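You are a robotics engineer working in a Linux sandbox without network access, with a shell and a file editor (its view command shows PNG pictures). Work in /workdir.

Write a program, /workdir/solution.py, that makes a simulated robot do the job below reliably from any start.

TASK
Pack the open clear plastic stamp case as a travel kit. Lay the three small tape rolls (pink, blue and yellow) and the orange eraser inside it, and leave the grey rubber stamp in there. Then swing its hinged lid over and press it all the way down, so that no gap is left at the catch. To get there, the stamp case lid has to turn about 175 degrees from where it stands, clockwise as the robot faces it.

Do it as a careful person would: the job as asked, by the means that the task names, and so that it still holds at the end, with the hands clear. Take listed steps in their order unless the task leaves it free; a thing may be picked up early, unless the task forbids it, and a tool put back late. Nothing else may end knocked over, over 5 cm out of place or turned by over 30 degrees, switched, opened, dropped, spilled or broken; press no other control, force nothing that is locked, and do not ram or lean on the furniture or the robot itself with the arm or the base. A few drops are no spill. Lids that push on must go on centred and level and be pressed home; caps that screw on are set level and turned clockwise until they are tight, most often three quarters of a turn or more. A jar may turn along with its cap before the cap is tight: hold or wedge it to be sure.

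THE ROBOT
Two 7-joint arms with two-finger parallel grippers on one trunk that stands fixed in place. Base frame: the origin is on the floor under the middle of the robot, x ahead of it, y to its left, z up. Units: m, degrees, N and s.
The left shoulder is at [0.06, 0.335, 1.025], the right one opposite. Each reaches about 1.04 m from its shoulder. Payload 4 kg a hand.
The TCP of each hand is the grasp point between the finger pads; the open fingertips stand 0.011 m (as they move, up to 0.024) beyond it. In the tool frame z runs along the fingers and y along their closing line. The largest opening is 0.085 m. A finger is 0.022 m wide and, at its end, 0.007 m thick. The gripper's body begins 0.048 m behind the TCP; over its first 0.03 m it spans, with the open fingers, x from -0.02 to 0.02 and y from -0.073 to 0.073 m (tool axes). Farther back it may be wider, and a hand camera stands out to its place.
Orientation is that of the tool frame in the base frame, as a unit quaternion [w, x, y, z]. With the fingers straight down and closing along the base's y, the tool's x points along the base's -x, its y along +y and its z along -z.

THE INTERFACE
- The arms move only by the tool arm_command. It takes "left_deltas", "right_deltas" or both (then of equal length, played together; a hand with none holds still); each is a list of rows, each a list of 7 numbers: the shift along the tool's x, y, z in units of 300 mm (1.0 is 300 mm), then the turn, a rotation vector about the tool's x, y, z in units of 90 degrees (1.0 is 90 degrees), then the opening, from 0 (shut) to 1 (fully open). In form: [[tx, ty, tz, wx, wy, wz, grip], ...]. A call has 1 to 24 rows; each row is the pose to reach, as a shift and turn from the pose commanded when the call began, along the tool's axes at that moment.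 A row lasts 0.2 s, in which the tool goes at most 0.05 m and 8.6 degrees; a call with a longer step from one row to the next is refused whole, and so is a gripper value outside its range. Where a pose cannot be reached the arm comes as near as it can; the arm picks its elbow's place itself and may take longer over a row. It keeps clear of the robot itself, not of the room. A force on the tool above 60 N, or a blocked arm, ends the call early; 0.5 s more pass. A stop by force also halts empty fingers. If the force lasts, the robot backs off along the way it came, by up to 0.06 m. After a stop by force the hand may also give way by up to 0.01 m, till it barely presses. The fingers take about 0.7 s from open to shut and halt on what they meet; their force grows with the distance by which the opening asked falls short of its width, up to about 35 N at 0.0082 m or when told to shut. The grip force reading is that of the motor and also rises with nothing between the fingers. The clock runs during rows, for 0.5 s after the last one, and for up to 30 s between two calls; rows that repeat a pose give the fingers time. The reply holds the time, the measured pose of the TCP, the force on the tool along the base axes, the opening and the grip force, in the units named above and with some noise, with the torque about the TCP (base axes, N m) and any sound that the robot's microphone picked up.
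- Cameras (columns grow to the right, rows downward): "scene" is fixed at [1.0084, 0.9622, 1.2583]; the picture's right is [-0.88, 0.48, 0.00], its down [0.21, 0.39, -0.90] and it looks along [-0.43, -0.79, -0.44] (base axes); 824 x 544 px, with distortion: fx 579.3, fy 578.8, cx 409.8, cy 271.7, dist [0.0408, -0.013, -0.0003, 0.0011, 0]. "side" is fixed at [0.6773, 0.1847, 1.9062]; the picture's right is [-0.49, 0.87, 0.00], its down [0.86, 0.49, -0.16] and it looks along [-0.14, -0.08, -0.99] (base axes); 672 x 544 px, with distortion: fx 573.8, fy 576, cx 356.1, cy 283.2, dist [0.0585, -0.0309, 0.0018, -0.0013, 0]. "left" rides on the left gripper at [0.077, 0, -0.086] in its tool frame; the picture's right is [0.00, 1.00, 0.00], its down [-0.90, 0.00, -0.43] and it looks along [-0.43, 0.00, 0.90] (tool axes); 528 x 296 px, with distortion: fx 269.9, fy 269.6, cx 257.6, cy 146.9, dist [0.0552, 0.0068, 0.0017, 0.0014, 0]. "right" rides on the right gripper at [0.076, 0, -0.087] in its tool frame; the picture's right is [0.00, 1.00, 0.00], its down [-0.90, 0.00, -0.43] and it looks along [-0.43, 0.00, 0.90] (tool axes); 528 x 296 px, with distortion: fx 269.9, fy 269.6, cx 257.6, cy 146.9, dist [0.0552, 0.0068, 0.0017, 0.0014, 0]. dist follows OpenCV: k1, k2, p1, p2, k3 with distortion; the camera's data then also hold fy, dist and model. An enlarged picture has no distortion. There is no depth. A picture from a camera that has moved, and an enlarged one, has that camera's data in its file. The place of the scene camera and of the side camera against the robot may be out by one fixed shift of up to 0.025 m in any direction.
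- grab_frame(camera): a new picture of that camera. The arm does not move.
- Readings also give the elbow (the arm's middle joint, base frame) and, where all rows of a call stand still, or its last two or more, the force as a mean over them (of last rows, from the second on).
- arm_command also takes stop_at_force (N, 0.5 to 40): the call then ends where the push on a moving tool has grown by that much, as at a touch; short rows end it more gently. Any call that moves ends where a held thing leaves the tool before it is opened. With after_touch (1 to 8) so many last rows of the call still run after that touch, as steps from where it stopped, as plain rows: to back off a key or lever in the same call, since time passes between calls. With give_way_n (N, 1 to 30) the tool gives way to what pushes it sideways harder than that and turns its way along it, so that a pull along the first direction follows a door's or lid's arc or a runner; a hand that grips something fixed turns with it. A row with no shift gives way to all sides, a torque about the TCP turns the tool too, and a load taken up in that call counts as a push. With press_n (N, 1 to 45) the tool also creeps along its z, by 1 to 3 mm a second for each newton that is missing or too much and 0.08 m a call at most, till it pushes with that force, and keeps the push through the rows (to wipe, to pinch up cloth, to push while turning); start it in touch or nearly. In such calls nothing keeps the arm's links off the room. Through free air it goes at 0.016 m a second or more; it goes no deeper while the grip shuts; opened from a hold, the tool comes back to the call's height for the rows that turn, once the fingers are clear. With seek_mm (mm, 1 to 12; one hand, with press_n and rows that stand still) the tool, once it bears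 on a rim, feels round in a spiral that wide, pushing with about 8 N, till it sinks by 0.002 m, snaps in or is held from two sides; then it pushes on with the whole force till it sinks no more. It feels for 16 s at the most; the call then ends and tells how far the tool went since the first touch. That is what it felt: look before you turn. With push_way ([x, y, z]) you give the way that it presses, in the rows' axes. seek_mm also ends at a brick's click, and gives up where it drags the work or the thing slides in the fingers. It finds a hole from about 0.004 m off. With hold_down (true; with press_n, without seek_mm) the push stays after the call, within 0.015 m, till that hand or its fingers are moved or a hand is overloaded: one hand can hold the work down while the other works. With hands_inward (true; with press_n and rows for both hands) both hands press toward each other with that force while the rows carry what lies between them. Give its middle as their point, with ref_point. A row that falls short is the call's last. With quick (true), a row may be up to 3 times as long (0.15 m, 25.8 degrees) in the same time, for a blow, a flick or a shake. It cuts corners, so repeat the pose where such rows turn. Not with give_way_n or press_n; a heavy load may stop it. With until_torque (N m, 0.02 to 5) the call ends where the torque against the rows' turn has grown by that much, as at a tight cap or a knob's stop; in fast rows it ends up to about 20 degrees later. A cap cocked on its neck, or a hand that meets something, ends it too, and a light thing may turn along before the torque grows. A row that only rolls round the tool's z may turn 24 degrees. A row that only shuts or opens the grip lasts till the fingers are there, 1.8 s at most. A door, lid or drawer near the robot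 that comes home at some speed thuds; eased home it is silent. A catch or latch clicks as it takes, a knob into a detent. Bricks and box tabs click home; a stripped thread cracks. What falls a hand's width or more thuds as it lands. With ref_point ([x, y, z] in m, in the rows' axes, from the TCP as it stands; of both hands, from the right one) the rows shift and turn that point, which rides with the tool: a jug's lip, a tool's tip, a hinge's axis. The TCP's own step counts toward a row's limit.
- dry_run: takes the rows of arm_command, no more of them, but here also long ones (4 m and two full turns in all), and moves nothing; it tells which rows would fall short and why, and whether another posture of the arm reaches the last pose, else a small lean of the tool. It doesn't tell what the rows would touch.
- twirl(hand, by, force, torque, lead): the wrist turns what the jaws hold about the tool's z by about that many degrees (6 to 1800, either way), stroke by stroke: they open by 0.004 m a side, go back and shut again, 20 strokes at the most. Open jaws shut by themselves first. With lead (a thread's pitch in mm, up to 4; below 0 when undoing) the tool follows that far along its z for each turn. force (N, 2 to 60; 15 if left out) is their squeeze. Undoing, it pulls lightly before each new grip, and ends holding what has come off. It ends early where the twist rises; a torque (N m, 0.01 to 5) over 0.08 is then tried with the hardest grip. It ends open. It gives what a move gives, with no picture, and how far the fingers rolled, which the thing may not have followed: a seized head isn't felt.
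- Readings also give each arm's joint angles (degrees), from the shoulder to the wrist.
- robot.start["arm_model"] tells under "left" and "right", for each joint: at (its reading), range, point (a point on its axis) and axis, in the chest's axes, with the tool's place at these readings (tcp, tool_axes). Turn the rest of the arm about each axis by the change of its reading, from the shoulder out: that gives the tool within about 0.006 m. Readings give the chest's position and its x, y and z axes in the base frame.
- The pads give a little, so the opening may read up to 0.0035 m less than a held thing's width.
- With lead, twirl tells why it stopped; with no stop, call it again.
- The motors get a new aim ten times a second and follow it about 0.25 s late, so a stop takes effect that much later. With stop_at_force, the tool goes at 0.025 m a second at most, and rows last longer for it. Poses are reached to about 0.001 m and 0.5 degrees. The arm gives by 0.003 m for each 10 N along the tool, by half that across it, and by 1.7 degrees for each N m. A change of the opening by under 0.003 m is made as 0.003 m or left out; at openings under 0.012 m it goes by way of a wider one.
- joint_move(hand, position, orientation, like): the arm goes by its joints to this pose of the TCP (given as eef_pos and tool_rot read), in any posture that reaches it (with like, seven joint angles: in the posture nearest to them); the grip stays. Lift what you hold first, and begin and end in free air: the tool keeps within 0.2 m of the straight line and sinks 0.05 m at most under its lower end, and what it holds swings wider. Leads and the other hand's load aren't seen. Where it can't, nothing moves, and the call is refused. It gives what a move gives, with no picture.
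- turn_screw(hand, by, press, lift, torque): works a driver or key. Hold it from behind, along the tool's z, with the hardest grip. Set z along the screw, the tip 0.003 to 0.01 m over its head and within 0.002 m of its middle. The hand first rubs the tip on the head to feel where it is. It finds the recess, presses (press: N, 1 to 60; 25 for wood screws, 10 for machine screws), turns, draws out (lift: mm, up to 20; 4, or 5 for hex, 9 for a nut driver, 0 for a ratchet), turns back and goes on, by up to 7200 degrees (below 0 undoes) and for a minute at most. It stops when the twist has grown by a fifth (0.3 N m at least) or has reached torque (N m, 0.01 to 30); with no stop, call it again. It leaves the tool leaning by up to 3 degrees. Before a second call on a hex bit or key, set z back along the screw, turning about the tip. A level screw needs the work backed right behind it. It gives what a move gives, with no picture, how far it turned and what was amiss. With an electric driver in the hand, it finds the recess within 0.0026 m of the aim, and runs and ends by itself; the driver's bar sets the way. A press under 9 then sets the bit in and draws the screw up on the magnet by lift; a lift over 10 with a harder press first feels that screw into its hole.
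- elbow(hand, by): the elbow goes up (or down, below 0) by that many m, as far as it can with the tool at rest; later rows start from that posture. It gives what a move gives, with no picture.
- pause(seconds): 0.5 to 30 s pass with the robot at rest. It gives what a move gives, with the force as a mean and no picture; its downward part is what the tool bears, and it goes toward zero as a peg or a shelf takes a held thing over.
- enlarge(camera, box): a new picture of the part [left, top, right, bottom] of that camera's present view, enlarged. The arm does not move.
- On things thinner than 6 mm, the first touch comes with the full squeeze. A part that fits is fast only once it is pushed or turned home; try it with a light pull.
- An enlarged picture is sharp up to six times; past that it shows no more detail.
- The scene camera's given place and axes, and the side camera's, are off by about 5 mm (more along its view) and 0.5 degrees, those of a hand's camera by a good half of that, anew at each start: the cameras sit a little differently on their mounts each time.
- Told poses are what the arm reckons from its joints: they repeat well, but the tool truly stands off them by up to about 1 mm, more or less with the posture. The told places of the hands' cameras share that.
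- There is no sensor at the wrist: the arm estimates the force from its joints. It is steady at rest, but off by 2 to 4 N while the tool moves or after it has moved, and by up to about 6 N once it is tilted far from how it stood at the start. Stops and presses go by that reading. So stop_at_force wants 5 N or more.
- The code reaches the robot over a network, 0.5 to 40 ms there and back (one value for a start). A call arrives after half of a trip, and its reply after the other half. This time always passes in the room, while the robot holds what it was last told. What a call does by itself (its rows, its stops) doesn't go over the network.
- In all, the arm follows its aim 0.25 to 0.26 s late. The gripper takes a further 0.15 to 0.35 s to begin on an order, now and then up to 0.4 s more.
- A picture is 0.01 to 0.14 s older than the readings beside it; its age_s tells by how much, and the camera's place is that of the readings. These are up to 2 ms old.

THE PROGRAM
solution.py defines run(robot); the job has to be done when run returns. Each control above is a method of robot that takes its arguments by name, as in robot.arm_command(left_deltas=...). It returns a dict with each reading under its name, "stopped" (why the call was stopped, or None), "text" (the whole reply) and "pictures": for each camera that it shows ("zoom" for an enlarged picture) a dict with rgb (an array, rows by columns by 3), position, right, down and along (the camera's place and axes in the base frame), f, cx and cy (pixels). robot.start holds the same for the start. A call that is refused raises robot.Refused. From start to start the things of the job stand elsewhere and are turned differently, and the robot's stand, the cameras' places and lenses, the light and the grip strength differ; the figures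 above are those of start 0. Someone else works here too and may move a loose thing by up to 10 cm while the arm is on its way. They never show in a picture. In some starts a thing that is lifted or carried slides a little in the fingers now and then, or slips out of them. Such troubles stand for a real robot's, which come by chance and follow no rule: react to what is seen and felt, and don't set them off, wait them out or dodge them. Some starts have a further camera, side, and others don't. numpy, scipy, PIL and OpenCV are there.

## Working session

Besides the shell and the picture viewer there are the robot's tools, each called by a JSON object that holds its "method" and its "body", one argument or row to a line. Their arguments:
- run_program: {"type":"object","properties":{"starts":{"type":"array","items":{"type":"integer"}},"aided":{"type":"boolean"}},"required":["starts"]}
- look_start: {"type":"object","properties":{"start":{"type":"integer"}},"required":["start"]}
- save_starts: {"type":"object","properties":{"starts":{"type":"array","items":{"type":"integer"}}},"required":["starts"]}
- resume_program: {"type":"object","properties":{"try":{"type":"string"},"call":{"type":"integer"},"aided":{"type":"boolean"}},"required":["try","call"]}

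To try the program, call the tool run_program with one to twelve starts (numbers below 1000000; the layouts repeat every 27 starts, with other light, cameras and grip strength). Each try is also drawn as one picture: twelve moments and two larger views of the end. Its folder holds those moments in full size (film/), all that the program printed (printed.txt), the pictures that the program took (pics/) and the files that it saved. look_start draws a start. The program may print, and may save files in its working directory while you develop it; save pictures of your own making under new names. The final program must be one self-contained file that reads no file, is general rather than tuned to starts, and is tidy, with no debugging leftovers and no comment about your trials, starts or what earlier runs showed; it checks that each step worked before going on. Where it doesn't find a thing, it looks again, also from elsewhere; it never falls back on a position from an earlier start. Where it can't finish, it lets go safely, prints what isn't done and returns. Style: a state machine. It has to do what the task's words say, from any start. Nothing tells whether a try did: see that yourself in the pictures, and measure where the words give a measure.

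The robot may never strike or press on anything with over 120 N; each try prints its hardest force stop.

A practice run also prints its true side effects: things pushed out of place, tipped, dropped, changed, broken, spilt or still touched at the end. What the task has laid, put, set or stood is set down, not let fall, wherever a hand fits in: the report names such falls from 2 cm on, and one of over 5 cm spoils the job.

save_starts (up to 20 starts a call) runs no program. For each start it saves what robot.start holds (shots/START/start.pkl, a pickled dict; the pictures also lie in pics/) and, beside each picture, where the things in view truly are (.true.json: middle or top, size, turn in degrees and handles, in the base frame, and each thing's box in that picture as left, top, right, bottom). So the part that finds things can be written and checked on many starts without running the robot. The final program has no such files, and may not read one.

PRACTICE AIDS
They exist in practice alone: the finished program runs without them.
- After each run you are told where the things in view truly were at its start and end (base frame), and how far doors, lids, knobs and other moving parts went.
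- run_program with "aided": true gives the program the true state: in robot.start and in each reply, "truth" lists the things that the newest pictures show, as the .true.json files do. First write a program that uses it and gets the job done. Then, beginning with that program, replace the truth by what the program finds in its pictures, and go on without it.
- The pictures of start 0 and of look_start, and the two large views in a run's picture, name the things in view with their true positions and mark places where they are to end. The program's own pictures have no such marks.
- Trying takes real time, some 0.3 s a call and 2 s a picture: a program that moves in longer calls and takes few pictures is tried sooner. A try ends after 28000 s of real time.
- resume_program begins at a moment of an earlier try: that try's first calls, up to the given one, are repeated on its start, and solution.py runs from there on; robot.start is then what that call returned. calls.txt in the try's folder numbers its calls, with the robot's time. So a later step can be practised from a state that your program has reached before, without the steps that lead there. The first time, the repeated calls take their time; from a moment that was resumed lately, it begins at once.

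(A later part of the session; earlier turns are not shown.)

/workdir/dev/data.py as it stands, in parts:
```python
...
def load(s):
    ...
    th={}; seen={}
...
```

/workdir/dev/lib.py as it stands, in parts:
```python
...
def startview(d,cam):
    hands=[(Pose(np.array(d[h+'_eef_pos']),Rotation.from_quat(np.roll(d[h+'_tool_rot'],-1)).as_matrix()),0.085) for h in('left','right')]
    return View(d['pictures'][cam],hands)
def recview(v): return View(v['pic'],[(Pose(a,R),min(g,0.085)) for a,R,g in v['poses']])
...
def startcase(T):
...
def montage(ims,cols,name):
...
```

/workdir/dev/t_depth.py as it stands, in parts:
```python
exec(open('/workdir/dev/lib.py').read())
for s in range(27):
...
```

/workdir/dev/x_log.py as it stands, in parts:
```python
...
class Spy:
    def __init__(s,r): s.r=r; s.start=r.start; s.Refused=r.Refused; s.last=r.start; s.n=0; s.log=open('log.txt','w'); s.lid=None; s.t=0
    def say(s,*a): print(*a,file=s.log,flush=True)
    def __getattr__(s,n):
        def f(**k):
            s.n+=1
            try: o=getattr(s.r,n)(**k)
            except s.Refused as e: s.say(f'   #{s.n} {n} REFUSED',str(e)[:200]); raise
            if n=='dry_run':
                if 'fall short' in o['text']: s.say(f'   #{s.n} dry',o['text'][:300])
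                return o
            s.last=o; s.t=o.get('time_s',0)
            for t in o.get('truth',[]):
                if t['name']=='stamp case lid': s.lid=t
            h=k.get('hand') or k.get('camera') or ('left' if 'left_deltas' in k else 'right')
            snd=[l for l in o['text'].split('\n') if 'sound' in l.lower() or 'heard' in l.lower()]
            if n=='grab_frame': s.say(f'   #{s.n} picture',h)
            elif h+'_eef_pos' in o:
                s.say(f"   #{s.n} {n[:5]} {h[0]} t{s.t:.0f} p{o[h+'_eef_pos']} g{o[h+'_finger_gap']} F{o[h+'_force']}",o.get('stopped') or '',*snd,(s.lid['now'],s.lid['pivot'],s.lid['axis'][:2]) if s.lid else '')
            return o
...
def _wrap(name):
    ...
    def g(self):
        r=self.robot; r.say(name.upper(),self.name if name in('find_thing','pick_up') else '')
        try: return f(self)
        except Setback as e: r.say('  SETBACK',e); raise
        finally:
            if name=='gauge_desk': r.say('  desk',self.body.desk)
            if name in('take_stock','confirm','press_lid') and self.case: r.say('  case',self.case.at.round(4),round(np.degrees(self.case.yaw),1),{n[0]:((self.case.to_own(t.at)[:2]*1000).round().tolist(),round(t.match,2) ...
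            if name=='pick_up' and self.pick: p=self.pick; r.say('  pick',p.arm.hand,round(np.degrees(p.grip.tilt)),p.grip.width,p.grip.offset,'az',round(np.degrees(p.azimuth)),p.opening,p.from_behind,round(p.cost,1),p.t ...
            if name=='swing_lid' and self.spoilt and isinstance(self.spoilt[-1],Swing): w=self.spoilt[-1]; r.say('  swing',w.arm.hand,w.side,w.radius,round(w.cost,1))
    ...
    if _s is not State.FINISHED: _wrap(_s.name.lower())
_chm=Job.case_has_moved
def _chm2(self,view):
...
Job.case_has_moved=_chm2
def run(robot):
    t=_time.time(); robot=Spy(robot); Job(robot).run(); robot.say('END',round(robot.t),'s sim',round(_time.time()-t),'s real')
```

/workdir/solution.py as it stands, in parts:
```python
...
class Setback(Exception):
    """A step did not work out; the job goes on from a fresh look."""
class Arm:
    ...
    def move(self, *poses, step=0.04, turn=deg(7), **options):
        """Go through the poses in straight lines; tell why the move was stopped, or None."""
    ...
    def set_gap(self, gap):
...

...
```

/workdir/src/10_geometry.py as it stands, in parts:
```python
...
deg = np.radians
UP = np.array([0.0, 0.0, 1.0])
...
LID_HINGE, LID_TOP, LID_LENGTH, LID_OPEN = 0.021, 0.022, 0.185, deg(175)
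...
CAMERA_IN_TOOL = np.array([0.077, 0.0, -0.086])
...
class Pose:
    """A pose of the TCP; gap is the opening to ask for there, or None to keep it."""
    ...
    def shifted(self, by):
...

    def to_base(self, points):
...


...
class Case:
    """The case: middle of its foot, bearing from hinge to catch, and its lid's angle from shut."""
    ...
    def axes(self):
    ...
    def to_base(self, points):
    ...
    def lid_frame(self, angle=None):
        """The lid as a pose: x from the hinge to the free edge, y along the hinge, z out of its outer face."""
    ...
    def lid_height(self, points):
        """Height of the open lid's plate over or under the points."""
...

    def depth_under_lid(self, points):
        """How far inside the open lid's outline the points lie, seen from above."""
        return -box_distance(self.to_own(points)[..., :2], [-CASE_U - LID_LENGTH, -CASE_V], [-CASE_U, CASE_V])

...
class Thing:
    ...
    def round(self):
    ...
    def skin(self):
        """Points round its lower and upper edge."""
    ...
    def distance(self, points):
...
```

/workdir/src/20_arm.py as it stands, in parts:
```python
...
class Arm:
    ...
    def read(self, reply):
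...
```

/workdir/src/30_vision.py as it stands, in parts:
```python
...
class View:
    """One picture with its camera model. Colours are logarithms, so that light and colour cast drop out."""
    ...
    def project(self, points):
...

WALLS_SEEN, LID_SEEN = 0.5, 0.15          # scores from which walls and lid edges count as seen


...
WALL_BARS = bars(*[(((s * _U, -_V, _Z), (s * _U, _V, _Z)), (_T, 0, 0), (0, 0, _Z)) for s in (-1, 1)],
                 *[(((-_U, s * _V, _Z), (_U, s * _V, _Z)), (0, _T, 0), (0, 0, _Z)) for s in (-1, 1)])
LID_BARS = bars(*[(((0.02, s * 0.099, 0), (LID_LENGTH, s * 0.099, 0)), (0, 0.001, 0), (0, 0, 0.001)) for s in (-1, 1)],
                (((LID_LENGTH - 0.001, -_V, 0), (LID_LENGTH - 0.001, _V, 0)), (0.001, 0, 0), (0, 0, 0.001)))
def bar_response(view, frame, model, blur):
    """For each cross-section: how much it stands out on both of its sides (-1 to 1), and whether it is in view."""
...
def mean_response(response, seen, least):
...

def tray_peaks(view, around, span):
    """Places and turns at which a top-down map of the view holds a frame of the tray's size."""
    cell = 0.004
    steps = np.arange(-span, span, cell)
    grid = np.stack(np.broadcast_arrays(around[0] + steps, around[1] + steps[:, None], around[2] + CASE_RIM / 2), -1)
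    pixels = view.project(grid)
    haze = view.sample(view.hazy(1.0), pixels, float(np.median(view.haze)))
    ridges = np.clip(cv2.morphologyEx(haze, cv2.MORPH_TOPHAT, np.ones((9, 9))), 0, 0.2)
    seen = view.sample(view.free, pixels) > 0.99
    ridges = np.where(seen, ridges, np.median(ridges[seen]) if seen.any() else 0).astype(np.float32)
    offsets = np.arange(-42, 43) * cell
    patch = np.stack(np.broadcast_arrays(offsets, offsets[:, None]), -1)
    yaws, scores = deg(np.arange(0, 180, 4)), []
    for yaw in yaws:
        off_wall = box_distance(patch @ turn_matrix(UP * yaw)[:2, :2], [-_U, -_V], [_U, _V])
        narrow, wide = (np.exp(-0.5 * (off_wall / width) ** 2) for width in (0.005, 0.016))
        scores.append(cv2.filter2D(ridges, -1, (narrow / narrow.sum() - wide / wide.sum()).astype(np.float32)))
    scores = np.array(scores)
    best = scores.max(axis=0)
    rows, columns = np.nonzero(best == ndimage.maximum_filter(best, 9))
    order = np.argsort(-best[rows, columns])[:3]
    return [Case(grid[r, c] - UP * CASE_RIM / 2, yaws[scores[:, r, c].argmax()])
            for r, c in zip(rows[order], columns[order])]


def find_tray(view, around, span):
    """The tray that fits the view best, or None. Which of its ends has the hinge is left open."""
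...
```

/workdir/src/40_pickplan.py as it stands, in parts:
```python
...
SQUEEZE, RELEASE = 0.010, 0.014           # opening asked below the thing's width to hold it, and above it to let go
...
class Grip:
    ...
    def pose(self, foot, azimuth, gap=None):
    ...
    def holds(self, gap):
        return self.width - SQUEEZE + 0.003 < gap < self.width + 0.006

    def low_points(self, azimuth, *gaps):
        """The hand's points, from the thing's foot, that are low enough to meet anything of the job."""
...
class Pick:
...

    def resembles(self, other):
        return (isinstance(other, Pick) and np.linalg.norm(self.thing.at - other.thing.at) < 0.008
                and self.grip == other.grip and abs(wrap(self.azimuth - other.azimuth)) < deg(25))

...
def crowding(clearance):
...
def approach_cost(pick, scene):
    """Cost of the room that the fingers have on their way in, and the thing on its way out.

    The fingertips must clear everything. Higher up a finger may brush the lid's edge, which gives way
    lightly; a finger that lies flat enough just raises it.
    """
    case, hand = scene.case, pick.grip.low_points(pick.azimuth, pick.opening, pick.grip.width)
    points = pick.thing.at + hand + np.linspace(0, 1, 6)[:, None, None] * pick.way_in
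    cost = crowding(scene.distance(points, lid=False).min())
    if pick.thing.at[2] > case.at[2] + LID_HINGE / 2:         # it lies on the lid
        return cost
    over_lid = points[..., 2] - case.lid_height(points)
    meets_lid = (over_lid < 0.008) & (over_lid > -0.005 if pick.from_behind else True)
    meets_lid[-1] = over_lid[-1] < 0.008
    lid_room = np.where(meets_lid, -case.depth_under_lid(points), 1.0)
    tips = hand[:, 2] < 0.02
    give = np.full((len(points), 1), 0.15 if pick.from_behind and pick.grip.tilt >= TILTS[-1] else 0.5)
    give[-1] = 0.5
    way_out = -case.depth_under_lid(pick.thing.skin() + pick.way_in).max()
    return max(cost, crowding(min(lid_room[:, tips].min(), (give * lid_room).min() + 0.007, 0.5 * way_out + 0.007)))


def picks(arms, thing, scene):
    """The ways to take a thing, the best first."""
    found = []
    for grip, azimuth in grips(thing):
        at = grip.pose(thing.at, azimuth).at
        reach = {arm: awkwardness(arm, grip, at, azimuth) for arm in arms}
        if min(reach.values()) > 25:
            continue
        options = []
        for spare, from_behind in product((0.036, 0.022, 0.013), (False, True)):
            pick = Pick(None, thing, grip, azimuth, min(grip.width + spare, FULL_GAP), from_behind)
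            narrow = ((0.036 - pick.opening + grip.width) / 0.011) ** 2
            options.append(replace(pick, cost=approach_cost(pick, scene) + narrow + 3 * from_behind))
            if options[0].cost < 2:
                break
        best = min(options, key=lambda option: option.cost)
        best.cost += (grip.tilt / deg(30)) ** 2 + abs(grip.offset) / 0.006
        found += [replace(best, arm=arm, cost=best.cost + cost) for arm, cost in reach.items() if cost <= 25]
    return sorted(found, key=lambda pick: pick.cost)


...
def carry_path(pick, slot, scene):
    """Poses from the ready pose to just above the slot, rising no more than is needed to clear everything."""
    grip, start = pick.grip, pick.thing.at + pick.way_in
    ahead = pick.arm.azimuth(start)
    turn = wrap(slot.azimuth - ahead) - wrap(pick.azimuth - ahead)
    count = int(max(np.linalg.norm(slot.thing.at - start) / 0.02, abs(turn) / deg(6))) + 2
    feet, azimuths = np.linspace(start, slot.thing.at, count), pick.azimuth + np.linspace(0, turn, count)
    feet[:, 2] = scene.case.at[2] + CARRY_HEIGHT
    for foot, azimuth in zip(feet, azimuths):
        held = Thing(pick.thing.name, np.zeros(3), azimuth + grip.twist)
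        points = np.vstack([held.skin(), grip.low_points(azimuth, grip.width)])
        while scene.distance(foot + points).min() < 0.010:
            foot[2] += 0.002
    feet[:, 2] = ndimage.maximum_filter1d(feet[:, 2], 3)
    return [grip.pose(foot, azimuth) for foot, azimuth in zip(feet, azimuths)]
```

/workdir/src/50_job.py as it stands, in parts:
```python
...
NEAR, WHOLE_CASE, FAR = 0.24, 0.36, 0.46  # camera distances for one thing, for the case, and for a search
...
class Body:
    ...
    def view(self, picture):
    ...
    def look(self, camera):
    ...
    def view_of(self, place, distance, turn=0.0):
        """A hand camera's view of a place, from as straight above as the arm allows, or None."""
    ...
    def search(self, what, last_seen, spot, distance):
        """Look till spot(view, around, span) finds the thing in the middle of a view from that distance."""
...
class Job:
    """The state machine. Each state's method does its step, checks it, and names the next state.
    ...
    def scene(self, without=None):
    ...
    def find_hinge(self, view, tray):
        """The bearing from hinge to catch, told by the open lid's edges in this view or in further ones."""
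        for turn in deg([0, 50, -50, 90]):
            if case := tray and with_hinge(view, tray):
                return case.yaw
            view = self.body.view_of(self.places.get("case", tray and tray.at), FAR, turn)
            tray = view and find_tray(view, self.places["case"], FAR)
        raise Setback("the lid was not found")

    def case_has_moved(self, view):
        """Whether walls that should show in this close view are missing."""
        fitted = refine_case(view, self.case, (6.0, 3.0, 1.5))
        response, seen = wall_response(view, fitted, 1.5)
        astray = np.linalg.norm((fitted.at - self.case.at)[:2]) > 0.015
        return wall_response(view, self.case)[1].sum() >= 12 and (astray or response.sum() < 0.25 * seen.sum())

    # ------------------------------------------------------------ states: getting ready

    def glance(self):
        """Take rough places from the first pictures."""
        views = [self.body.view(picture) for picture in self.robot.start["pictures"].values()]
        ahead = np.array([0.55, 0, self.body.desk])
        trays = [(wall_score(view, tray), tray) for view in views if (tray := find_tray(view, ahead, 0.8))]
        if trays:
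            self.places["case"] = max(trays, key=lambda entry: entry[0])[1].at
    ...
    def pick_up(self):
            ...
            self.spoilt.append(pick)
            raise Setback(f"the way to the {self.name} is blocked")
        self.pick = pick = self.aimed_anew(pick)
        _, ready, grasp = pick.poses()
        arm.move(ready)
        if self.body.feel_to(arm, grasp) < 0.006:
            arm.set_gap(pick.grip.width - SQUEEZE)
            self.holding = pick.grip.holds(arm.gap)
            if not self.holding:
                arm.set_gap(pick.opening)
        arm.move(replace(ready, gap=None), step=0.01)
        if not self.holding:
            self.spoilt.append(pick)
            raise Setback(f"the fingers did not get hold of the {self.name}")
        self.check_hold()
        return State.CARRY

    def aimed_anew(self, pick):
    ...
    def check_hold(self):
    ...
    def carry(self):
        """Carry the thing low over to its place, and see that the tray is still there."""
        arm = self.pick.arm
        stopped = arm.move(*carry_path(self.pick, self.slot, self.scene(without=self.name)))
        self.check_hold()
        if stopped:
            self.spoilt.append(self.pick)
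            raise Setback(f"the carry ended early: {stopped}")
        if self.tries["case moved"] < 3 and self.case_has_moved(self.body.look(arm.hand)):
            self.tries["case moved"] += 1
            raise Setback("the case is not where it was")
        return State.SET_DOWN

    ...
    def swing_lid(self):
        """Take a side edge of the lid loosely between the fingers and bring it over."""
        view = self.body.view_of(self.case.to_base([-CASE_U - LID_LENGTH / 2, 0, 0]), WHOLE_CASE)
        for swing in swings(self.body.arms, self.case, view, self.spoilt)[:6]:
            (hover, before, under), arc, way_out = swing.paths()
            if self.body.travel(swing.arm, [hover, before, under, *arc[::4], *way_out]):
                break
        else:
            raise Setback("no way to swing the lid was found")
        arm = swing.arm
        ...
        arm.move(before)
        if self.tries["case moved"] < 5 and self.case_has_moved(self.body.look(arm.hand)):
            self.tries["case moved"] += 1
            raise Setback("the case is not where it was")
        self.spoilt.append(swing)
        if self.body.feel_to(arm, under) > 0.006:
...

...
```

```bash
cd /workdir && python3 dev/sumlog.py 008 009; cat runs/009_start13/log.txt | sed -n 1,75p | cut -c1-190
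```

```text
008_start2 desk-0.3 
   !!PICK_UP the yellow roll has been moved
   lt12c0.3 m18/0.94 rt24c0.6 m25/0.97 lt24c0.6 m32/1.0 rt36c1.5 m43/0.95 m0/0.0 #122<click> swing left -1 0.165 1.9 END 239 s sim 142 s real drift pre 1 swing 8mm -1deg; after swing -0.0 end -0.0
009_start11 desk+1.2 
   !!PICK_UP the eraser is no longer there
   lt24c0.7 m18/0.94 lt36c1.4 m36/0.81 rt24c0.6 m25/0.03 
   !!CARRY the case is not where it was
   rt24c0.6 m35/0.96 rt24c0.7 m32/0.92 m24/0.65 #144<click> swing left -1 0.165 0.0 END 251 s sim 170 s real drift pre 2 swing 8mm -1deg; after swing -0.0 end -0.0
009_start13 desk-0.2 
   !!PICK_UP the eraser is no longer there
   lt24c18.5 m25/0.01 
   !!CARRY the case is not where it was
   #40[CARRY:the held thing left the tool; the comman] #41[CARRY:the force on the tool changed by as much] #42[CARRY:the force on the tool changed by as much] rt60c23.0 m9/0.68 lt24c0.6 m18/0.88 lt60Bc20.2 m16/0.98 
   !!CARRY the case is not where it was
   rt60c24.3 m10/0.83 lt36c4.7 m26/0.98 rt36c1.4 m48/0.82 m57/0.19 #195<click> swing left -1 0.165 0.2 END 386 s sim 249 s real drift pre 68 swing 11mm -40deg; after swing -0.0 end -0.0
009_start17 desk+0.5 rt0c0.0 m23/0.93 rt12c0.7 m37/0.97 #50[SET_DOWN:the force on the tool changed by as much] rt0c0.1 m26/0.93 
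   !!PICK_UP the yellow roll has been moved
   rt0c0.1 rt0c0.3 m36/0.92 m37/0.35 
   !!SWING_LID the case is not where it was
   m28/0.8 #132<click> swing right 1 0.08 5.0 END 252 s sim 162 s real drift pre 0 swing 21mm 6deg; after swing -0.0 end -0.0
009_start24 desk+0.9 lt24c7.9 m40/0.88 
   !!PICK_UP the fingers did not get hold of the blue roll
   lt36c1.4 lt60Bc12.3 m14/0.5 rt24c0.6 m19/0.95 rt36c1.5 m50/0.86 m7/0.55 #129<click> swing right -1 0.165 1.7 END 236 s sim 153 s real drift pre 11 swing 7mm 0deg; after swing -0.0 end -0.0
009_start25 desk+1.7 lt60Bc14.3 m10/0.74 lt24c0.7 m17/0.89 lt24c0.8 m31/0.71 lt36c1.7 m47/0.66 m0/0.0 #116<click> swing left -1 0.165 2.9 END 236 s sim 147 s real drift pre 26 swing 9mm -3deg; after swing -0.0 end -0.0
009_start26 desk+2.1 lt60c7.7 m13/0.94 lt24c1.0 m36/0.93 rt24c0.7 m24/0.91 rt36c1.4 m44/0.94 m20/0.61 #106<click> swing left -1 0.165 0.0 END 204 s sim 135 s real drift pre 2 swing 9mm -2deg; after swing -0.0 end -0.0
GLANCE 
GAUGE_DESK 
   #1 joint r t12 p[0.3796, -0.4498, 1.1299] g0.0853 F[1.1, 0.2, -1.2]  (175.0, [0.675, 0.173, 0.781], [-0.73, -0.68])
   #2 joint l t21 p[0.7048, 0.1395, 1.0216] g0.0853 F[0.2, 0.7, 1.1]  (175.0, [0.675, 0.173, 0.781], [-0.73, -0.68])
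   #3 picture left
   #4 joint l t24 p[0.7403, 0.1072, 0.9116] g0.0853 F[-2.2, 0.5, 1.4]  (175.0, [0.675, 0.173, 0.781], [-0.73, -0.68])
   #6 arm_c l t26 p[0.7405, 0.1072, 0.9119] g0.0 F[0.0, -0.2, 1.1]  (175.0, [0.675, 0.173, 0.781], [-0.73, -0.68])
   #7 arm_c l t27 p[0.7407, 0.107, 0.8223] g0.0 F[-1.8, -0.1, -1.0]  (175.0, [0.675, 0.173, 0.781], [-0.73, -0.68])
   #8 arm_c l t29 p[0.7408, 0.1071, 0.7902] g0.0 F[-1.4, -0.3, 1.4] stopped in row 2 (left hand): the force on the tool changed by as much as was asked; the commanded pose now lies on the ro
   #9 arm_c l t30 p[0.7408, 0.107, 0.7902] g0.0 F[-1.5, -0.9, 1.6] stopped in row 1 (left hand): the force on the tool changed by as much as was asked; the commanded pose now lies on the row
   #10 arm_c l t31 p[0.7396, 0.1073, 0.8917] g0.0 F[-0.9, -0.4, 0.4]  (175.0, [0.676, 0.173, 0.781], [-0.73, -0.68])
  desk 0.7598250215703166
TAKE_STOCK 
   #11 joint l t33 p[0.7014, 0.1201, 1.0131] g0.0 F[-2.0, -0.7, 0.5]  (175.0, [0.676, 0.173, 0.781], [-0.73, -0.68])
   #12 arm_c l t34 p[0.7014, 0.1201, 1.0133] g0.0853 F[-1.8, -1.0, 0.6]  (175.0, [0.676, 0.173, 0.781], [-0.73, -0.68])
   #13 picture left
  case [0.7411 0.1064 0.7598] 313.0 {} 0.87
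FIND_THING eraser
   #14 joint l t38 p[0.6542, 0.2982, 0.8816] g0.0853 F[-1.4, -2.5, -0.6]  (175.0, [0.676, 0.173, 0.781], [-0.73, -0.68])
   #15 picture left
PICK_UP eraser
   #16 arm_c l t40 p[0.6545, 0.298, 0.89] g0.0853 F[-1.4, -0.9, -1.7]  (175.0, [0.676, 0.173, 0.781], [-0.73, -0.68])
   #17 joint l t49 p[0.7511, 0.3562, 0.9066] g0.0853 F[-0.3, -0.3, 1.1]  (175.0, [0.676, 0.173, 0.781], [-0.73, -0.68])
   #19 arm_c l t50 p[0.7511, 0.3562, 0.9065] g0.0583 F[-0.4, -0.2, 1.1]  (175.0, [0.676, 0.173, 0.781], [-0.73, -0.68])
   #20 arm_c l t51 p[0.7506, 0.3567, 0.8172] g0.0583 F[-1.9, 0.1, -1.4]  (175.0, [0.676, 0.173, 0.781], [-0.73, -0.68])
   #21 arm_c l t53 p[0.7506, 0.3564, 0.79] g0.0583 F[-0.9, -1.0, 0.1]  (175.0, [0.676, 0.173, 0.781], [-0.73, -0.68])
   #22 picture left
  SETBACK the eraser is no longer there
TAKE_STOCK 
   #23 arm_c l t54 p[0.751, 0.3566, 0.8899] g0.0583 F[-1.8, -0.1, 0.2]  (175.0, [0.676, 0.173, 0.781], [-0.73, -0.68])
   #24 joint l t63 p[0.7025, 0.1186, 1.0118] g0.0583 F[-0.2, 0.1, 0.1]  (175.0, [0.676, 0.173, 0.781], [-0.73, -0.68])
   #25 arm_c l t65 p[0.7037, 0.1195, 1.0118] g0.0853 F[-1.9, 0.1, 0.1]  (175.0, [0.676, 0.173, 0.781], [-0.73, -0.68])
   #26 picture left
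  case [0.7413 0.1066 0.7598] 312.9 {'e': ([-201.0, 123.0], np.float64(0.92))} 0.87
FIND_THING eraser
   #27 joint l t68 p[0.6542, 0.337, 0.8915] g0.0853 F[-1.1, 0.0, -0.3]  (175.0, [0.676, 0.173, 0.781], [-0.73, -0.68])
   #28 picture left
PICK_UP eraser
   #29 joint l t73 p[0.6985, 0.3389, 0.9093] g0.0853 F[-0.5, 1.2, -0.4]  (175.0, [0.676, 0.173, 0.781], [-0.73, -0.68])
   #31 arm_c l t74 p[0.6984, 0.339, 0.9093] g0.0583 F[-0.3, 1.0, -0.7]  (175.0, [0.676, 0.173, 0.781], [-0.73, -0.68])
   #32 arm_c l t75 p[0.699, 0.3392, 0.8195] g0.0583 F[-0.7, -1.2, -0.6]  (175.0, [0.676, 0.173, 0.781], [-0.73, -0.68])
   #33 picture left
   #34 arm_c l t76 p[0.6987, 0.3392, 0.8196] g0.0583 F[-1.3, -0.9, -0.1]  (175.0, [0.676, 0.173, 0.781], [-0.73, -0.68])
   #35 arm_c l t78 p[0.6987, 0.339, 0.7888] g0.0583 F[0.7, -1.6, -0.2]  (175.0, [0.676, 0.173, 0.781], [-0.73, -0.68])
   #36 arm_c l t79 p[0.6985, 0.3391, 0.7894] g0.022 F[-0.2, -1.7, 0.3]  (175.0, [0.676, 0.173, 0.781], [-0.73, -0.68])
   #37 arm_c l t80 p[0.6985, 0.3392, 0.8189] g0.022 F[-0.7, 0.8, -2.7]  (168.9, [0.676, 0.173, 0.781], [-0.73, -0.68])
  pick left 24 0.022 -0.01 az 19 0.057999999999999996 False 18.5 [0.6948 0.3375 0.7598] slot [-48.  48.] 2.1
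CARRY 
   #38 arm_c l t83 p[0.7472, 0.1756, 0.8207] g0.022 F[-0.5, 0.1, -1.0]  (164.2, [0.689, 0.044, 0.781], [-0.89, -0.45])
   #39 picture left
  moved? [ 7. 11. 33.] 25 0.01
  SETBACK the case is not where it was
   #40 arm_c l t86 p[0.6987, 0.3392, 0.833] g0.0116 F[0.4, -1.2, -0.9] stopped in row 10 (left hand): the held thing left the tool; the commanded pose is now the measured one (175.0, [0.689,
   #41 arm_c l t88 p[0.6988, 0.3391, 0.7983] g0.0116 F[0.5, -1.0, 0.9] stopped in row 2 (left hand): the force on the tool changed by as much as was asked; the commanded pose now lies on the
   #42 arm_c l t89 p[0.699, 0.3391, 0.7983] g0.0116 F[0.0, 0.7, 2.2] stopped in row 1 (left hand): the force on the tool changed by as much as was asked; the commanded pose now lies on the r
   #43 arm_c l t91 p[0.6991, 0.3391, 0.7982] g0.0365 F[-0.1, 0.4, 1.5]  (175.0, [0.689, 0.044, 0.781], [-0.89, -0.45])
   #44 arm_c l t92 p[0.6982, 0.3392, 0.8283] g0.0368 F[-0.7, -1.1, -0.4]  (175.0, [0.689, 0.044, 0.781], [-0.89, -0.45])
TAKE_STOCK 
   #45 arm_c l t93 p[0.6986, 0.3391, 0.8891] g0.0368 F[-0.5, -0.4, -1.4]  (175.0, [0.689, 0.044, 0.781], [-0.89, -0.45])
   #46 joint l t95 p[0.7037, 0.1187, 1.0116] g0.0368 F[0.3, 0.3, -0.2]  (175.0, [0.689, 0.044, 0.781], [-0.89, -0.45])
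   #47 arm_c l t96 p[0.7032, 0.119, 1.0117] g0.0853 F[-0.5, 0.1, 0.1]  (175.0, [0.689, 0.044, 0.781], [-0.89, -0.45])
   #48 picture left
   #49 joint l t99 p[0.6987, -0.0174, 1.0111] g0.0853 F[-2.1, -0.8, -1.4]  (175.0, [0.689, 0.044, 0.781], [-0.89, -0.45])
   #50 picture left
  case [ 0.7334 -0.0374  0.7598] 296.9 {'e': ([-352.0, 136.0], np.float64(0.95)), 'b': ([-501.0, 214.0], np.float64(0.98)), 'p': ([117.0, 64.0], np.float64(0.94))} 0.87
FIND_THING pink roll
   #51 joint l t103 p[0.3795, 0.4507, 1.1399] g0.0853 F[-0.2, -0.9, -0.2]  (175.0, [0.689, 0.044, 0.781], [-0.89, -0.45])
   #52 joint r t106 p[0.8047, -0.1233, 0.8918] g0.0853 F[1.0, -0.1, 2.4]  (175.0, [0.689, 0.044, 0.781], [-0.89, -0.45])
   #53 picture right
PICK_UP pink roll
   #54 joint r t112 p[0.8299, -0.1196, 0.9034] g0.0853 F[4.0, -0.3, 0.1]  (175.0, [0.689, 0.044, 0.781], [-0.89, -0.45])
   #56 arm_c r t113 p[0.8299, -0.1197, 0.9032] g0.0803 F[3.3, -0.7, 0.4]  (175.0, [0.689, 0.044, 0.781], [-0.89, -0.45])
   #57 arm_c r t114 p[0.8301, -0.12, 0.8132] g0.0803 F[3.5, -0.6, 1.9]  (175.0, [0.689, 0.044, 0.781], [-0.89, -0.45])
   #58 picture right
   #59 arm_c r t115 p[0.8312, -0.1199, 0.8129] g0.0803 F[3.4, -0.8, 1.6]  (175.0, [0.689, 0.044, 0.781], [-0.89, -0.45])
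```

```bash
cd /workdir && cat > dev/t_show.py <<'E'
exec(open('/workdir/dev/lib.py').read())
ims=[]
for s in map(int,sys.argv[1:]):
    d,T=load(s); cam='side' if 'side' in d['pictures'] else 'scene'
    v=startview(d,cam); c=startcase(T); im=np.ascontiguousarray(d['pictures'][cam]['rgb'])
    p=v.project(c.to_base([-0.09,0,0])); sc=v.focal[0]/((c.at-v.origin)@v.axes[2])
    M=np.array([[1,0,-p[0]],[0,1,-p[1]]])*(450/sc); M[:,2]+=[220,170]
    o=cv2.warpAffine(im,M,(440,340)); cv2.putText(o,f'{s} {cam}',(4,16),0,0.6,(255,255,0)); ims.append(o)
montage(ims,3,'m')
E
python3 dev/t_show.py 13 25 24 17 11 26; ls runs/009_start11 runs/009_start11/pics | head -30
```

```text
runs/009_start11:
calls.txt
film
film.png
log.txt
pics
printed.txt
solution.py

runs/009_start11/pics:
000_left.json
000_left.png
000_right.json
000_right.png
000_scene.json
000_scene.png
000_side.json
000_side.png
005_right.json
005_right.png
017_right.json
017_right.png
021_left.json
021_left.png
028_left.json
028_left.png
033_left.json
033_left.png
035_left.json
035_left.png
```

View /workdir/pics/m.png

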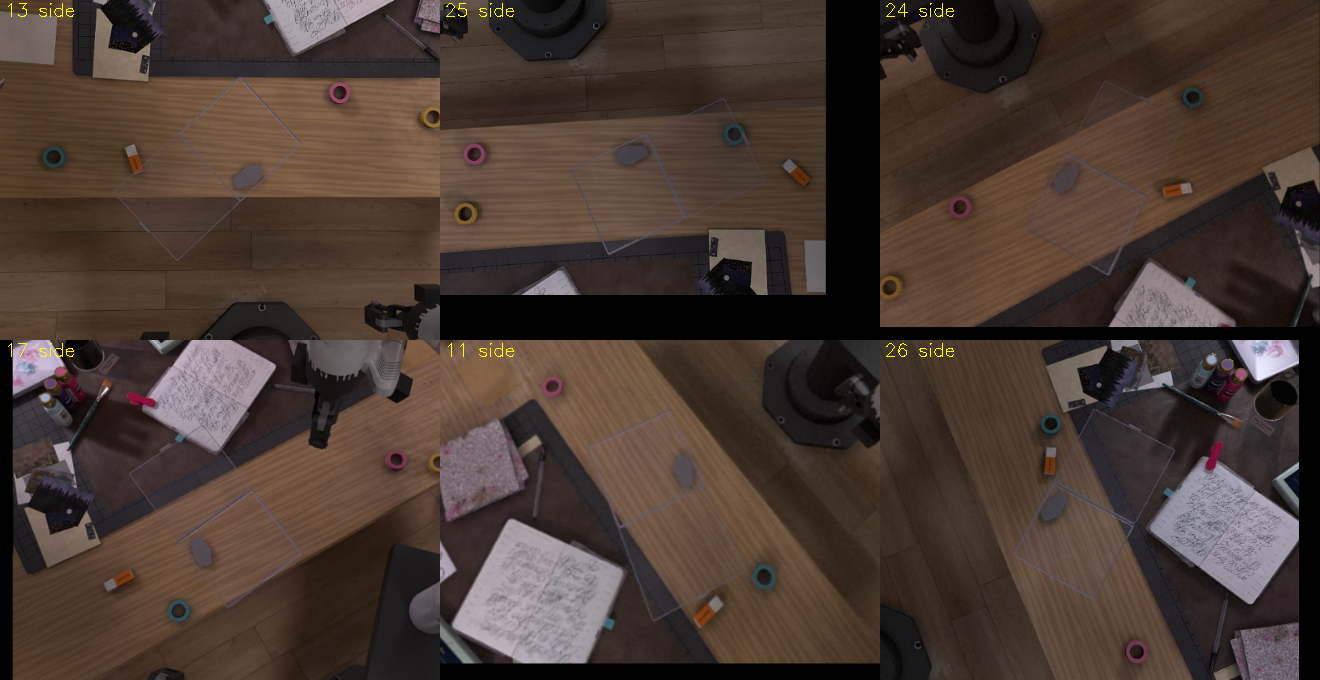

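```bash
cd /workdir && cat runs/009_start11/pics/005_right.json | head -c 900; echo; ls runs/009_start11/pics | tr '\n' ' '; grep -n "moved?" -B3 runs/009_start11/log.txt | cut -c1-160; cat dev/pic1.py; nproc; free -g | head -2; df -h /workdir | tail -1
```

```text
{"position": [0.7081, -0.0577, 1.1195], "right": [0.3909, -0.9204, 0.0012], "down": [-0.9179, -0.3898, 0.0733], "along": [-0.067, -0.0298, -0.9973], "f": 269.9, "cx": 257.6, "cy": 146.9, "fy": 269.6, "dist": [0.0552, 0.0068, 0.0017, 0.0014, 0], "model": "radial", "age_s": 0.047}
000_left.json 000_left.png 000_right.json 000_right.png 000_scene.json 000_scene.png 000_side.json 000_side.png 005_right.json 005_right.png 017_right.json 017_right.png 021_left.json 021_left.png 028_left.json 028_left.png 033_left.json 033_left.png 035_left.json 035_left.png 041_left.json 041_left.png 049_left.json 049_left.png 057_left.json 057_left.png 059_left.json 059_left.png 062_left.json 062_left.png 068_left.json 068_left.png 075_left.json 075_left.png 084_left.json 084_left.png 088_right.json 088_right.png 093_right.json 093_right.png 100_right.json 100_right.png 110_right.json 110_right.png 112_right.json 112_right.png 117_right.json 117_right.png 124_right.json 124_right.png 132_right.json 132_right.png 135_right.json 135_right.png 141_right.json 141_right.png 148_right.json 148_right.png 156_right.json 156_right.png 160_left.json 160_left.png 165_left.json 165_left.png 177_left.json 177_left.png 188_right.json 188_right.png 48-CARRY 
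49-   #38 arm_c l t70 p[0.659, -0.0776, 0.8209] g0.0435 F[1.6, 0.9, -2.8]  (175.0, [0.741, 0.038, 0.783], [-0.97, 0.23])
50-   #39 picture left
51:  moved? [-1.  1.  7.] 18 0.94
--
77-CARRY 
78-   #60 arm_c l t98 p[0.7746, -0.0233, 0.8223] g0.0219 F[1.3, 0.4, -2.9]  (175.0, [0.741, 0.038, 0.783], [-0.97, 0.23])
79-   #61 picture left
80:  moved? [-3.  6. 12.] 36 0.81
--
105-CARRY 
106-   #81 arm_c r t126 p[0.7692, -0.0994, 0.8202] g0.0435 F[-0.9, 1.7, -0.7]  (175.0, [0.741, 0.038, 0.783], [-0.97, 0.23])
107-   #82 picture right
108:  moved? [16.  1. 24.] 25 0.03
--
133-CARRY 
134-   #102 arm_c r t152 p[0.761, -0.0945, 0.8204] g0.0432 F[0.2, 0.8, 0.8]  (175.0, [0.741, 0.038, 0.783], [-0.97, 0.23])
135-   #103 picture right
136:  moved? [-0. -1.  7.] 35 0.96
--
161-CARRY 
162-   #123 arm_c r t180 p[0.7055, -0.0148, 0.8208] g0.0444 F[-0.3, 0.0, -0.5]  (175.0, [0.741, 0.038, 0.783], [-0.97, 0.23])
163-   #124 picture right
164:  moved? [-1. -0.  5.] 32 0.92
--
180-   #137 arm_c l t202 p[0.6463, 0.2274, 0.939] g0.052 F[-1.4, 0.1, -1.6]  (175.0, [0.741, 0.038, 0.783], [-0.97, 0.23])
181-   #138 arm_c l t203 p[0.6461, 0.2267, 0.8377] g0.052 F[-3.7, -0.1, -2.7]  (175.0, [0.741, 0.038, 0.783], [-0.97, 0.23])
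182-   #139 picture left
183:  moved? [ 328. -777. -318.] 24 0.65
import sys,glob,cv2,numpy as np,re
ims=[]
for a in sys.argv[1:]:
    d,ns=a.split(':'); L=[l for l in open(f'/workdir/runs/{d}/log.txt') if ' picture ' in l]; calls=[int(re.search(r'#(\d+)',l).group(1)) for l in L]
    F=[f for f in sorted(glob.glob(f'/workdir/runs/{d}/pics/*.png')) if not f.split('/')[-1].startswith('000')]
    for n in map(int,ns.split(',')):
        k=int(np.argmin(np.abs(np.array(calls)-n))); im=cv2.resize(cv2.imread(F[k]),(528,296)); im=np.clip(im*(105/max(im.mean(),30)),0,255).astype(np.uint8)
        cv2.putText(im,f'{d} #{calls[k]} '+F[k].split('/')[-1][:-4],(3,14),0,0.5,(0,255,0)); ims.append(im)
c=min(3,len(ims))
while len(ims)%c: ims.append(np.zeros_like(ims[0]))
M=np.vstack([np.hstack(ims[i:i+c]) for i in range(0,len(ims),c)])
cv2.imwrite('/workdir/pics/m.png',cv2.resize(M,None,fx=0.8,fy=0.8,interpolation=cv2.INTER_AREA))
2
               total        used        free      shared  buff/cache   available
Mem:               3           0           3           0           0           3
/dev/vda        252G  1.8G   80G   3% /
```

```bash
cd /workdir && cat > dev/t_moved0.py <<'E'
exec(open('/workdir/dev/lib.py').read())
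import json,re
def loadpic(f):
    j=json.load(open(f[:-4]+'.json')); j['rgb']=cv2.imread(f)[...,::-1].copy(); return j
def handview(f,gap):
    j=loadpic(f); A=np.array([j['right'],j['down'],j['along']])
    B=np.array([[0,1,0],[-0.9026,0,-0.4305],[-0.4305,0,0.9026]]); R=A.T@B; p=np.array(j['position'])-R@CAMERA_IN_TOOL
    return View(j,[(Pose(p,R),gap)]),j
ims=[]
for d,n in (('009_start11',82),('009_start11',103),('009_start11',139),('009_start17',116),('009_start24',60),('009_start13',39)):
    L=open(f'runs/{d}/log.txt').read().split('\n'); idx=[i for i,l in enumerate(L) if ' picture ' in l]
    calls=[int(re.search(r'#(\d+)',L[i]).group(1)) for i in idx]; k=int(np.argmin(np.abs(np.array(calls)-n)))
    F=[f for f in sorted(glob.glob(f'/workdir/runs/{d}/pics/*.png')) if not f.split('/')[-1].startswith('000')]
    cl=[l for l in L[:idx[k]] if l.startswith('  case')][-1]; m=re.match(r'  case \[(.*?)\] (\S+)',cl); case=Case(np.array(list(map(float,m.group(1).split()))),deg(float(m.group(2))))
    g=float(re.search(r' g([\d.]+)',[l for l in L[:idx[k]] if ' g0' in l][-1]).group(1))
    v,j=handview(F[k],g); im=np.clip(j['rgb']*(105/j['rgb'].mean()),0,255).astype(np.uint8); im[v.free==0]//=2
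    P=case.to_base(WALL_BARS[0]).reshape(-1,3); P=P[(P-v.origin)@v.axes[2]>0.02]
    for x in v.project(P): cv2.circle(im,tuple(map(int,x)),1,(0,255,0))
    cv2.putText(im,f'{d} {calls[k]}',(3,14),0,0.5,(0,255,0)); ims.append(im)
montage(ims,3,'m')
E
python3 dev/t_moved0.py
```

```text
(no output)
```

View /workdir/pics/m.png

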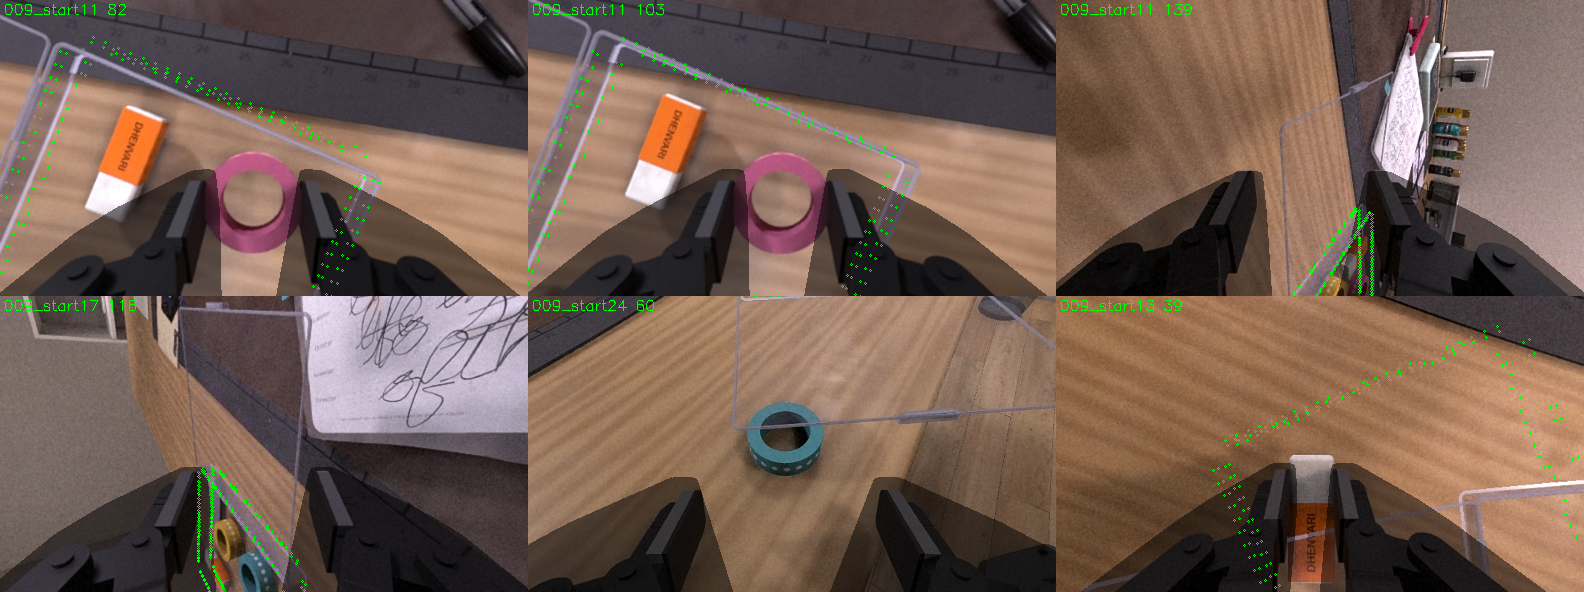

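```bash
cd /workdir && python3 - <<'E'
import re
def sub(f,a,b):
    s=open(f).read(); assert s.count(a)==1,(f,a,s.count(a)); open(f,'w').write(s.replace(a,b))
P='src/40_pickplan.py'; J='src/50_job.py'; V='src/30_vision.py'
sub(P,"return self.width - SQUEEZE + 0.003 < gap < self.width + 0.006","return self.width - SQUEEZE + 0.003 < gap < self.width + 0.003")
sub(P,'''    def resembles(self, other):
        return (isinstance(other, Pick)''','''    def way_out(self, scene):
        """The shortest free shift along the desk after which the thing and the fingers can rise past the lid."""
        case, hand = scene.case, self.thing.at + self.grip.low_points(self.azimuth, self.grip.width)
        points = np.vstack([self.thing.skin(), hand[hand[:, 2] < case.lid_height(hand)]]) + 0.004 * UP
        if case.bears(self.thing):
            return np.zeros(3)
        ways = []
        for outward in (-case.axes[:, 0], case.axes[:, 1], -case.axes[:, 1]):
            shifts = np.arange(0, 0.3, 0.004)[:, None] * outward
            last = np.argmax(case.depth_under_lid(points + shifts[:, None]).max(axis=1) < -0.012)
            room = scene.distance(points + shifts[:last + 1, None], lid=False).min(axis=1)
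            ways.append((last + 100 * (room.min() < min(room[0], 0.004) - 0.001), shifts[last]))
        return min(ways, key=lambda way: way[0])[1]

    def resembles(self, other):
        return (isinstance(other, Pick)''')
sub(P,"""    if pick.thing.at[2] > case.at[2] + LID_HINGE / 2:         # it lies on the lid
""","""    if case.bears(pick.thing):
""")
sub(P,'''    way_out = -case.depth_under_lid(pick.thing.skin() + pick.way_in).max()
    return max(cost, crowding(min(lid_room[:, tips].min(), (give * lid_room).min() + 0.007, 0.5 * way_out + 0.007)))''','''    return max(cost, crowding(min(lid_room[:, tips].min(), (give * lid_room).min() + 0.007)))''')
sub(P,'"""Cost of the room that the fingers have on their way in, and the thing on its way out.','"""Cost of the room that the fingers have on their way in.')
sub(P,"product((0.036, 0.022, 0.013), (False, True)):","product((0.036, 0.022, 0.013), {False, grip.tilt > deg(30)}):")
sub(P,'"""Poses from the ready pose to just above the slot, rising no more than is needed to clear everything."""\n    grip, start = pick.grip, pick.thing.at + pick.way_in','"""Poses from above the pick to just above the slot, rising no more than is needed to clear everything."""\n    grip, start = pick.grip, pick.thing.at + pick.way_out(scene)')
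sub('src/10_geometry.py','''    def depth_under_lid(self, points):''','''    def bears(self, thing):
        """Whether a thing lies on top of the open lid."""
        return thing.at[2] > self.at[2] + LID_HINGE / 2

    def depth_under_lid(self, points):''')
sub(J,'''            if not self.holding:
                arm.set_gap(pick.opening)
        arm.move(replace(ready, gap=None), step=0.01)
        if not self.holding:
            self.spoilt.append(pick)
            raise Setback(f"the fingers did not get hold of the {self.name}")
        self.check_hold()
''','''        if not self.holding:
            arm.set_gap(pick.opening)
            arm.move(ready, step=0.01)
            self.spoilt.append(pick)
            raise Setback(f"the fingers did not get hold of the {self.name}")
        lifted = replace(grasp, gap=None).shifted(0.004 * UP)
        arm.move(lifted, lifted.shifted(pick.way_out(scene)), carry_path(pick, self.slot, scene)[0], step=0.008)
        self.check_hold()
''')
sub(V,'''def tray_peaks(''','''def still_there(view, case, lid=False):
    """How well the tray's walls, or the open lid's edges, show within a centimetre of their place in a close view."""
    frame, model = (case.lid_frame(), LID_BARS) if lid else (Pose(case.at, case.axes), WALL_BARS)
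    if bar_response(view, frame, model, 2.0)[1].sum() < 12:
        return 1.0
    steps = np.arange(-3, 4) * 0.003
    return max(mean_response(*bar_response(view, frame.shifted(np.array(shift)), model, 2.0), 12)
               for shift in product(steps, steps, steps[1::2]))


def tray_peaks(''')
s=open(J).read()
a=s.index("    def case_has_moved(self, view):"); b=s.index("    # ------------------------------------------------------------ states: getting ready")
s=s[:a]+'''    def check_case(self, arm, lid=False):
        """See from close by that the case is still in its place. After three alarms the look from above is trusted."""
        if self.tries["case"] < 3 and still_there(self.body.look(arm.hand), self.case, lid) < STILL_THERE:
            self.tries["case"] += 1
            raise Setback("the case is not where it was")

'''+s[b:]
open(J,'w').write(s)
sub(J,'''        if self.tries["case moved"] < 3 and self.case_has_moved(self.body.look(arm.hand)):
            self.tries["case moved"] += 1
            raise Setback("the case is not where it was")
''','''        self.check_case(arm)
''')
sub(J,'''        if self.tries["case moved"] < 5 and self.case_has_moved(self.body.look(arm.hand)):
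            self.tries["case moved"] += 1
            raise Setback("the case is not where it was")
''','''        self.check_case(arm, lid=True)
''')
sub(V,"WALLS_SEEN, LID_SEEN = 0.5, 0.15          # scores from which walls and lid edges count as seen","WALLS_SEEN, LID_SEEN = 0.5, 0.15          # scores from which walls and lid edges count as seen\nSTILL_THERE = 0.3")
sub(J,'''            view = self.body.view_of(self.places.get("case", tray and tray.at), FAR, turn)
            tray = view and find_tray(view, self.places["case"], FAR)''','''            view = self.body.view_of(place, FAR, turn)
            tray = view and find_tray(view, place, FAR)''')
sub(J,'''        for turn in deg([0, 50, -50, 90]):
            if case''','''        place = tray.at
        for turn in deg([0, 50, -50, 90]):
            if case''')
# logging
X='dev/x_log.py'
s=open(X).read()
a=s.index("_chm=Job.case_has_moved"); b=s.index("def run(robot):")
s=s[:a]+'''_st=still_there
def still_there(view,case,lid=False):
    r=_st(view,case,lid); SPY.say('  moved? ]',round(r,2)); SPY.meta[-1]['check']=(case.at.copy(),case.yaw,lid); return r
'''+s[b:]
s=s.replace("    t=_time.time(); robot=Spy(robot); Job(robot).run();","    global SPY\n    t=_time.time(); SPY=robot=Spy(robot); SPY.job=Job(robot); SPY.job.run(); _pickle.dump(robot.meta,open('meta.pkl','wb'));")
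s=s.replace("s.lid=None; s.t=0","s.lid=None; s.t=0; s.meta=[]; s.state=''")
s=s.replace("            if n=='grab_frame': s.say(f'   #{s.n} picture',h)","            if n=='grab_frame':\n                s.say(f'   #{s.n} picture',h); s.meta.append(dict(n=s.n,cam=h,state=s.state,name=s.job.name,desk=s.job.body.desk,truth=o.get('truth'),hands=[(a.pose.at,a.pose.axes,a.gap) for a in s.job.body.arms]))")
s=s.replace("r=self.robot; r.say(name.upper()","r=self.robot; r.state=name; r.say(name.upper()")
open(X,'w').write(s)
E
dev/build.sh dev/x_log.py; cat dev/build.sh; python3 -c "import ast;ast.parse(open('solution.py').read())"; python3 dev/t_tight.py
```

```text
1495 solution.py
#!/bin/sh
cd /workdir; cat src/*.py "$@" > solution.py; python3 -c "import ast;ast.parse(open('solution.py').read())"; python3 -m pyflakes solution.py 2>/dev/null; wc -l solution.py
11 [0.79 0.25 0.76] [(np.float64(31.0), 12, 0.022, -0.02, 0.013, False), (np.float64(40.6), 12, 0.022, -0.01, 0.013, False), (np.float64(48.2), 24, 0.022, -0.02, 0.013, False)]
13 [0.69 0.34 0.76] [(np.float64(3.7), 12, 0.022, -0.02, 0.036, False), (np.float64(5.0), 0, 0.022, -0.02, 0.036, False), (np.float64(5.1), 12, 0.022, -0.01, 0.036, False)]
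20 [0.75 0.08 0.76] [(np.float64(3.0), 24, 0.022, 0, 0.036, False), (np.float64(3.2), 24, 0.022, -0.01, 0.036, False), (np.float64(3.9), 12, 0.022, 0, 0.036, False)]
24 [0.82 0.21 0.76] [(np.float64(8.2), 24, 0.062, 0, 0.022, False), (np.float64(30.8), 36, 0.062, 0, 0.023, False), (np.float64(175.4), 48, 0.062, 0, 0.013, False)]
25 [0.61 0.48 0.76] [(np.float64(14.8), 60, 0.044, 0.0, 0.036, np.True_), (np.float64(15.5), 60, 0.044, 0.0, 0.036, np.True_), (np.float64(22.8), 60, 0.044, 0.0, 0.022, np.True_)]
26 [0.79 0.21 0.76] [(np.float64(9.1), 60, 0.062, 0, 0.023, False), (np.float64(23.8), 36, 0.062, 0, 0.023, np.True_), (np.float64(28.2), 48, 0.062, 0, 0.023, False)]
```

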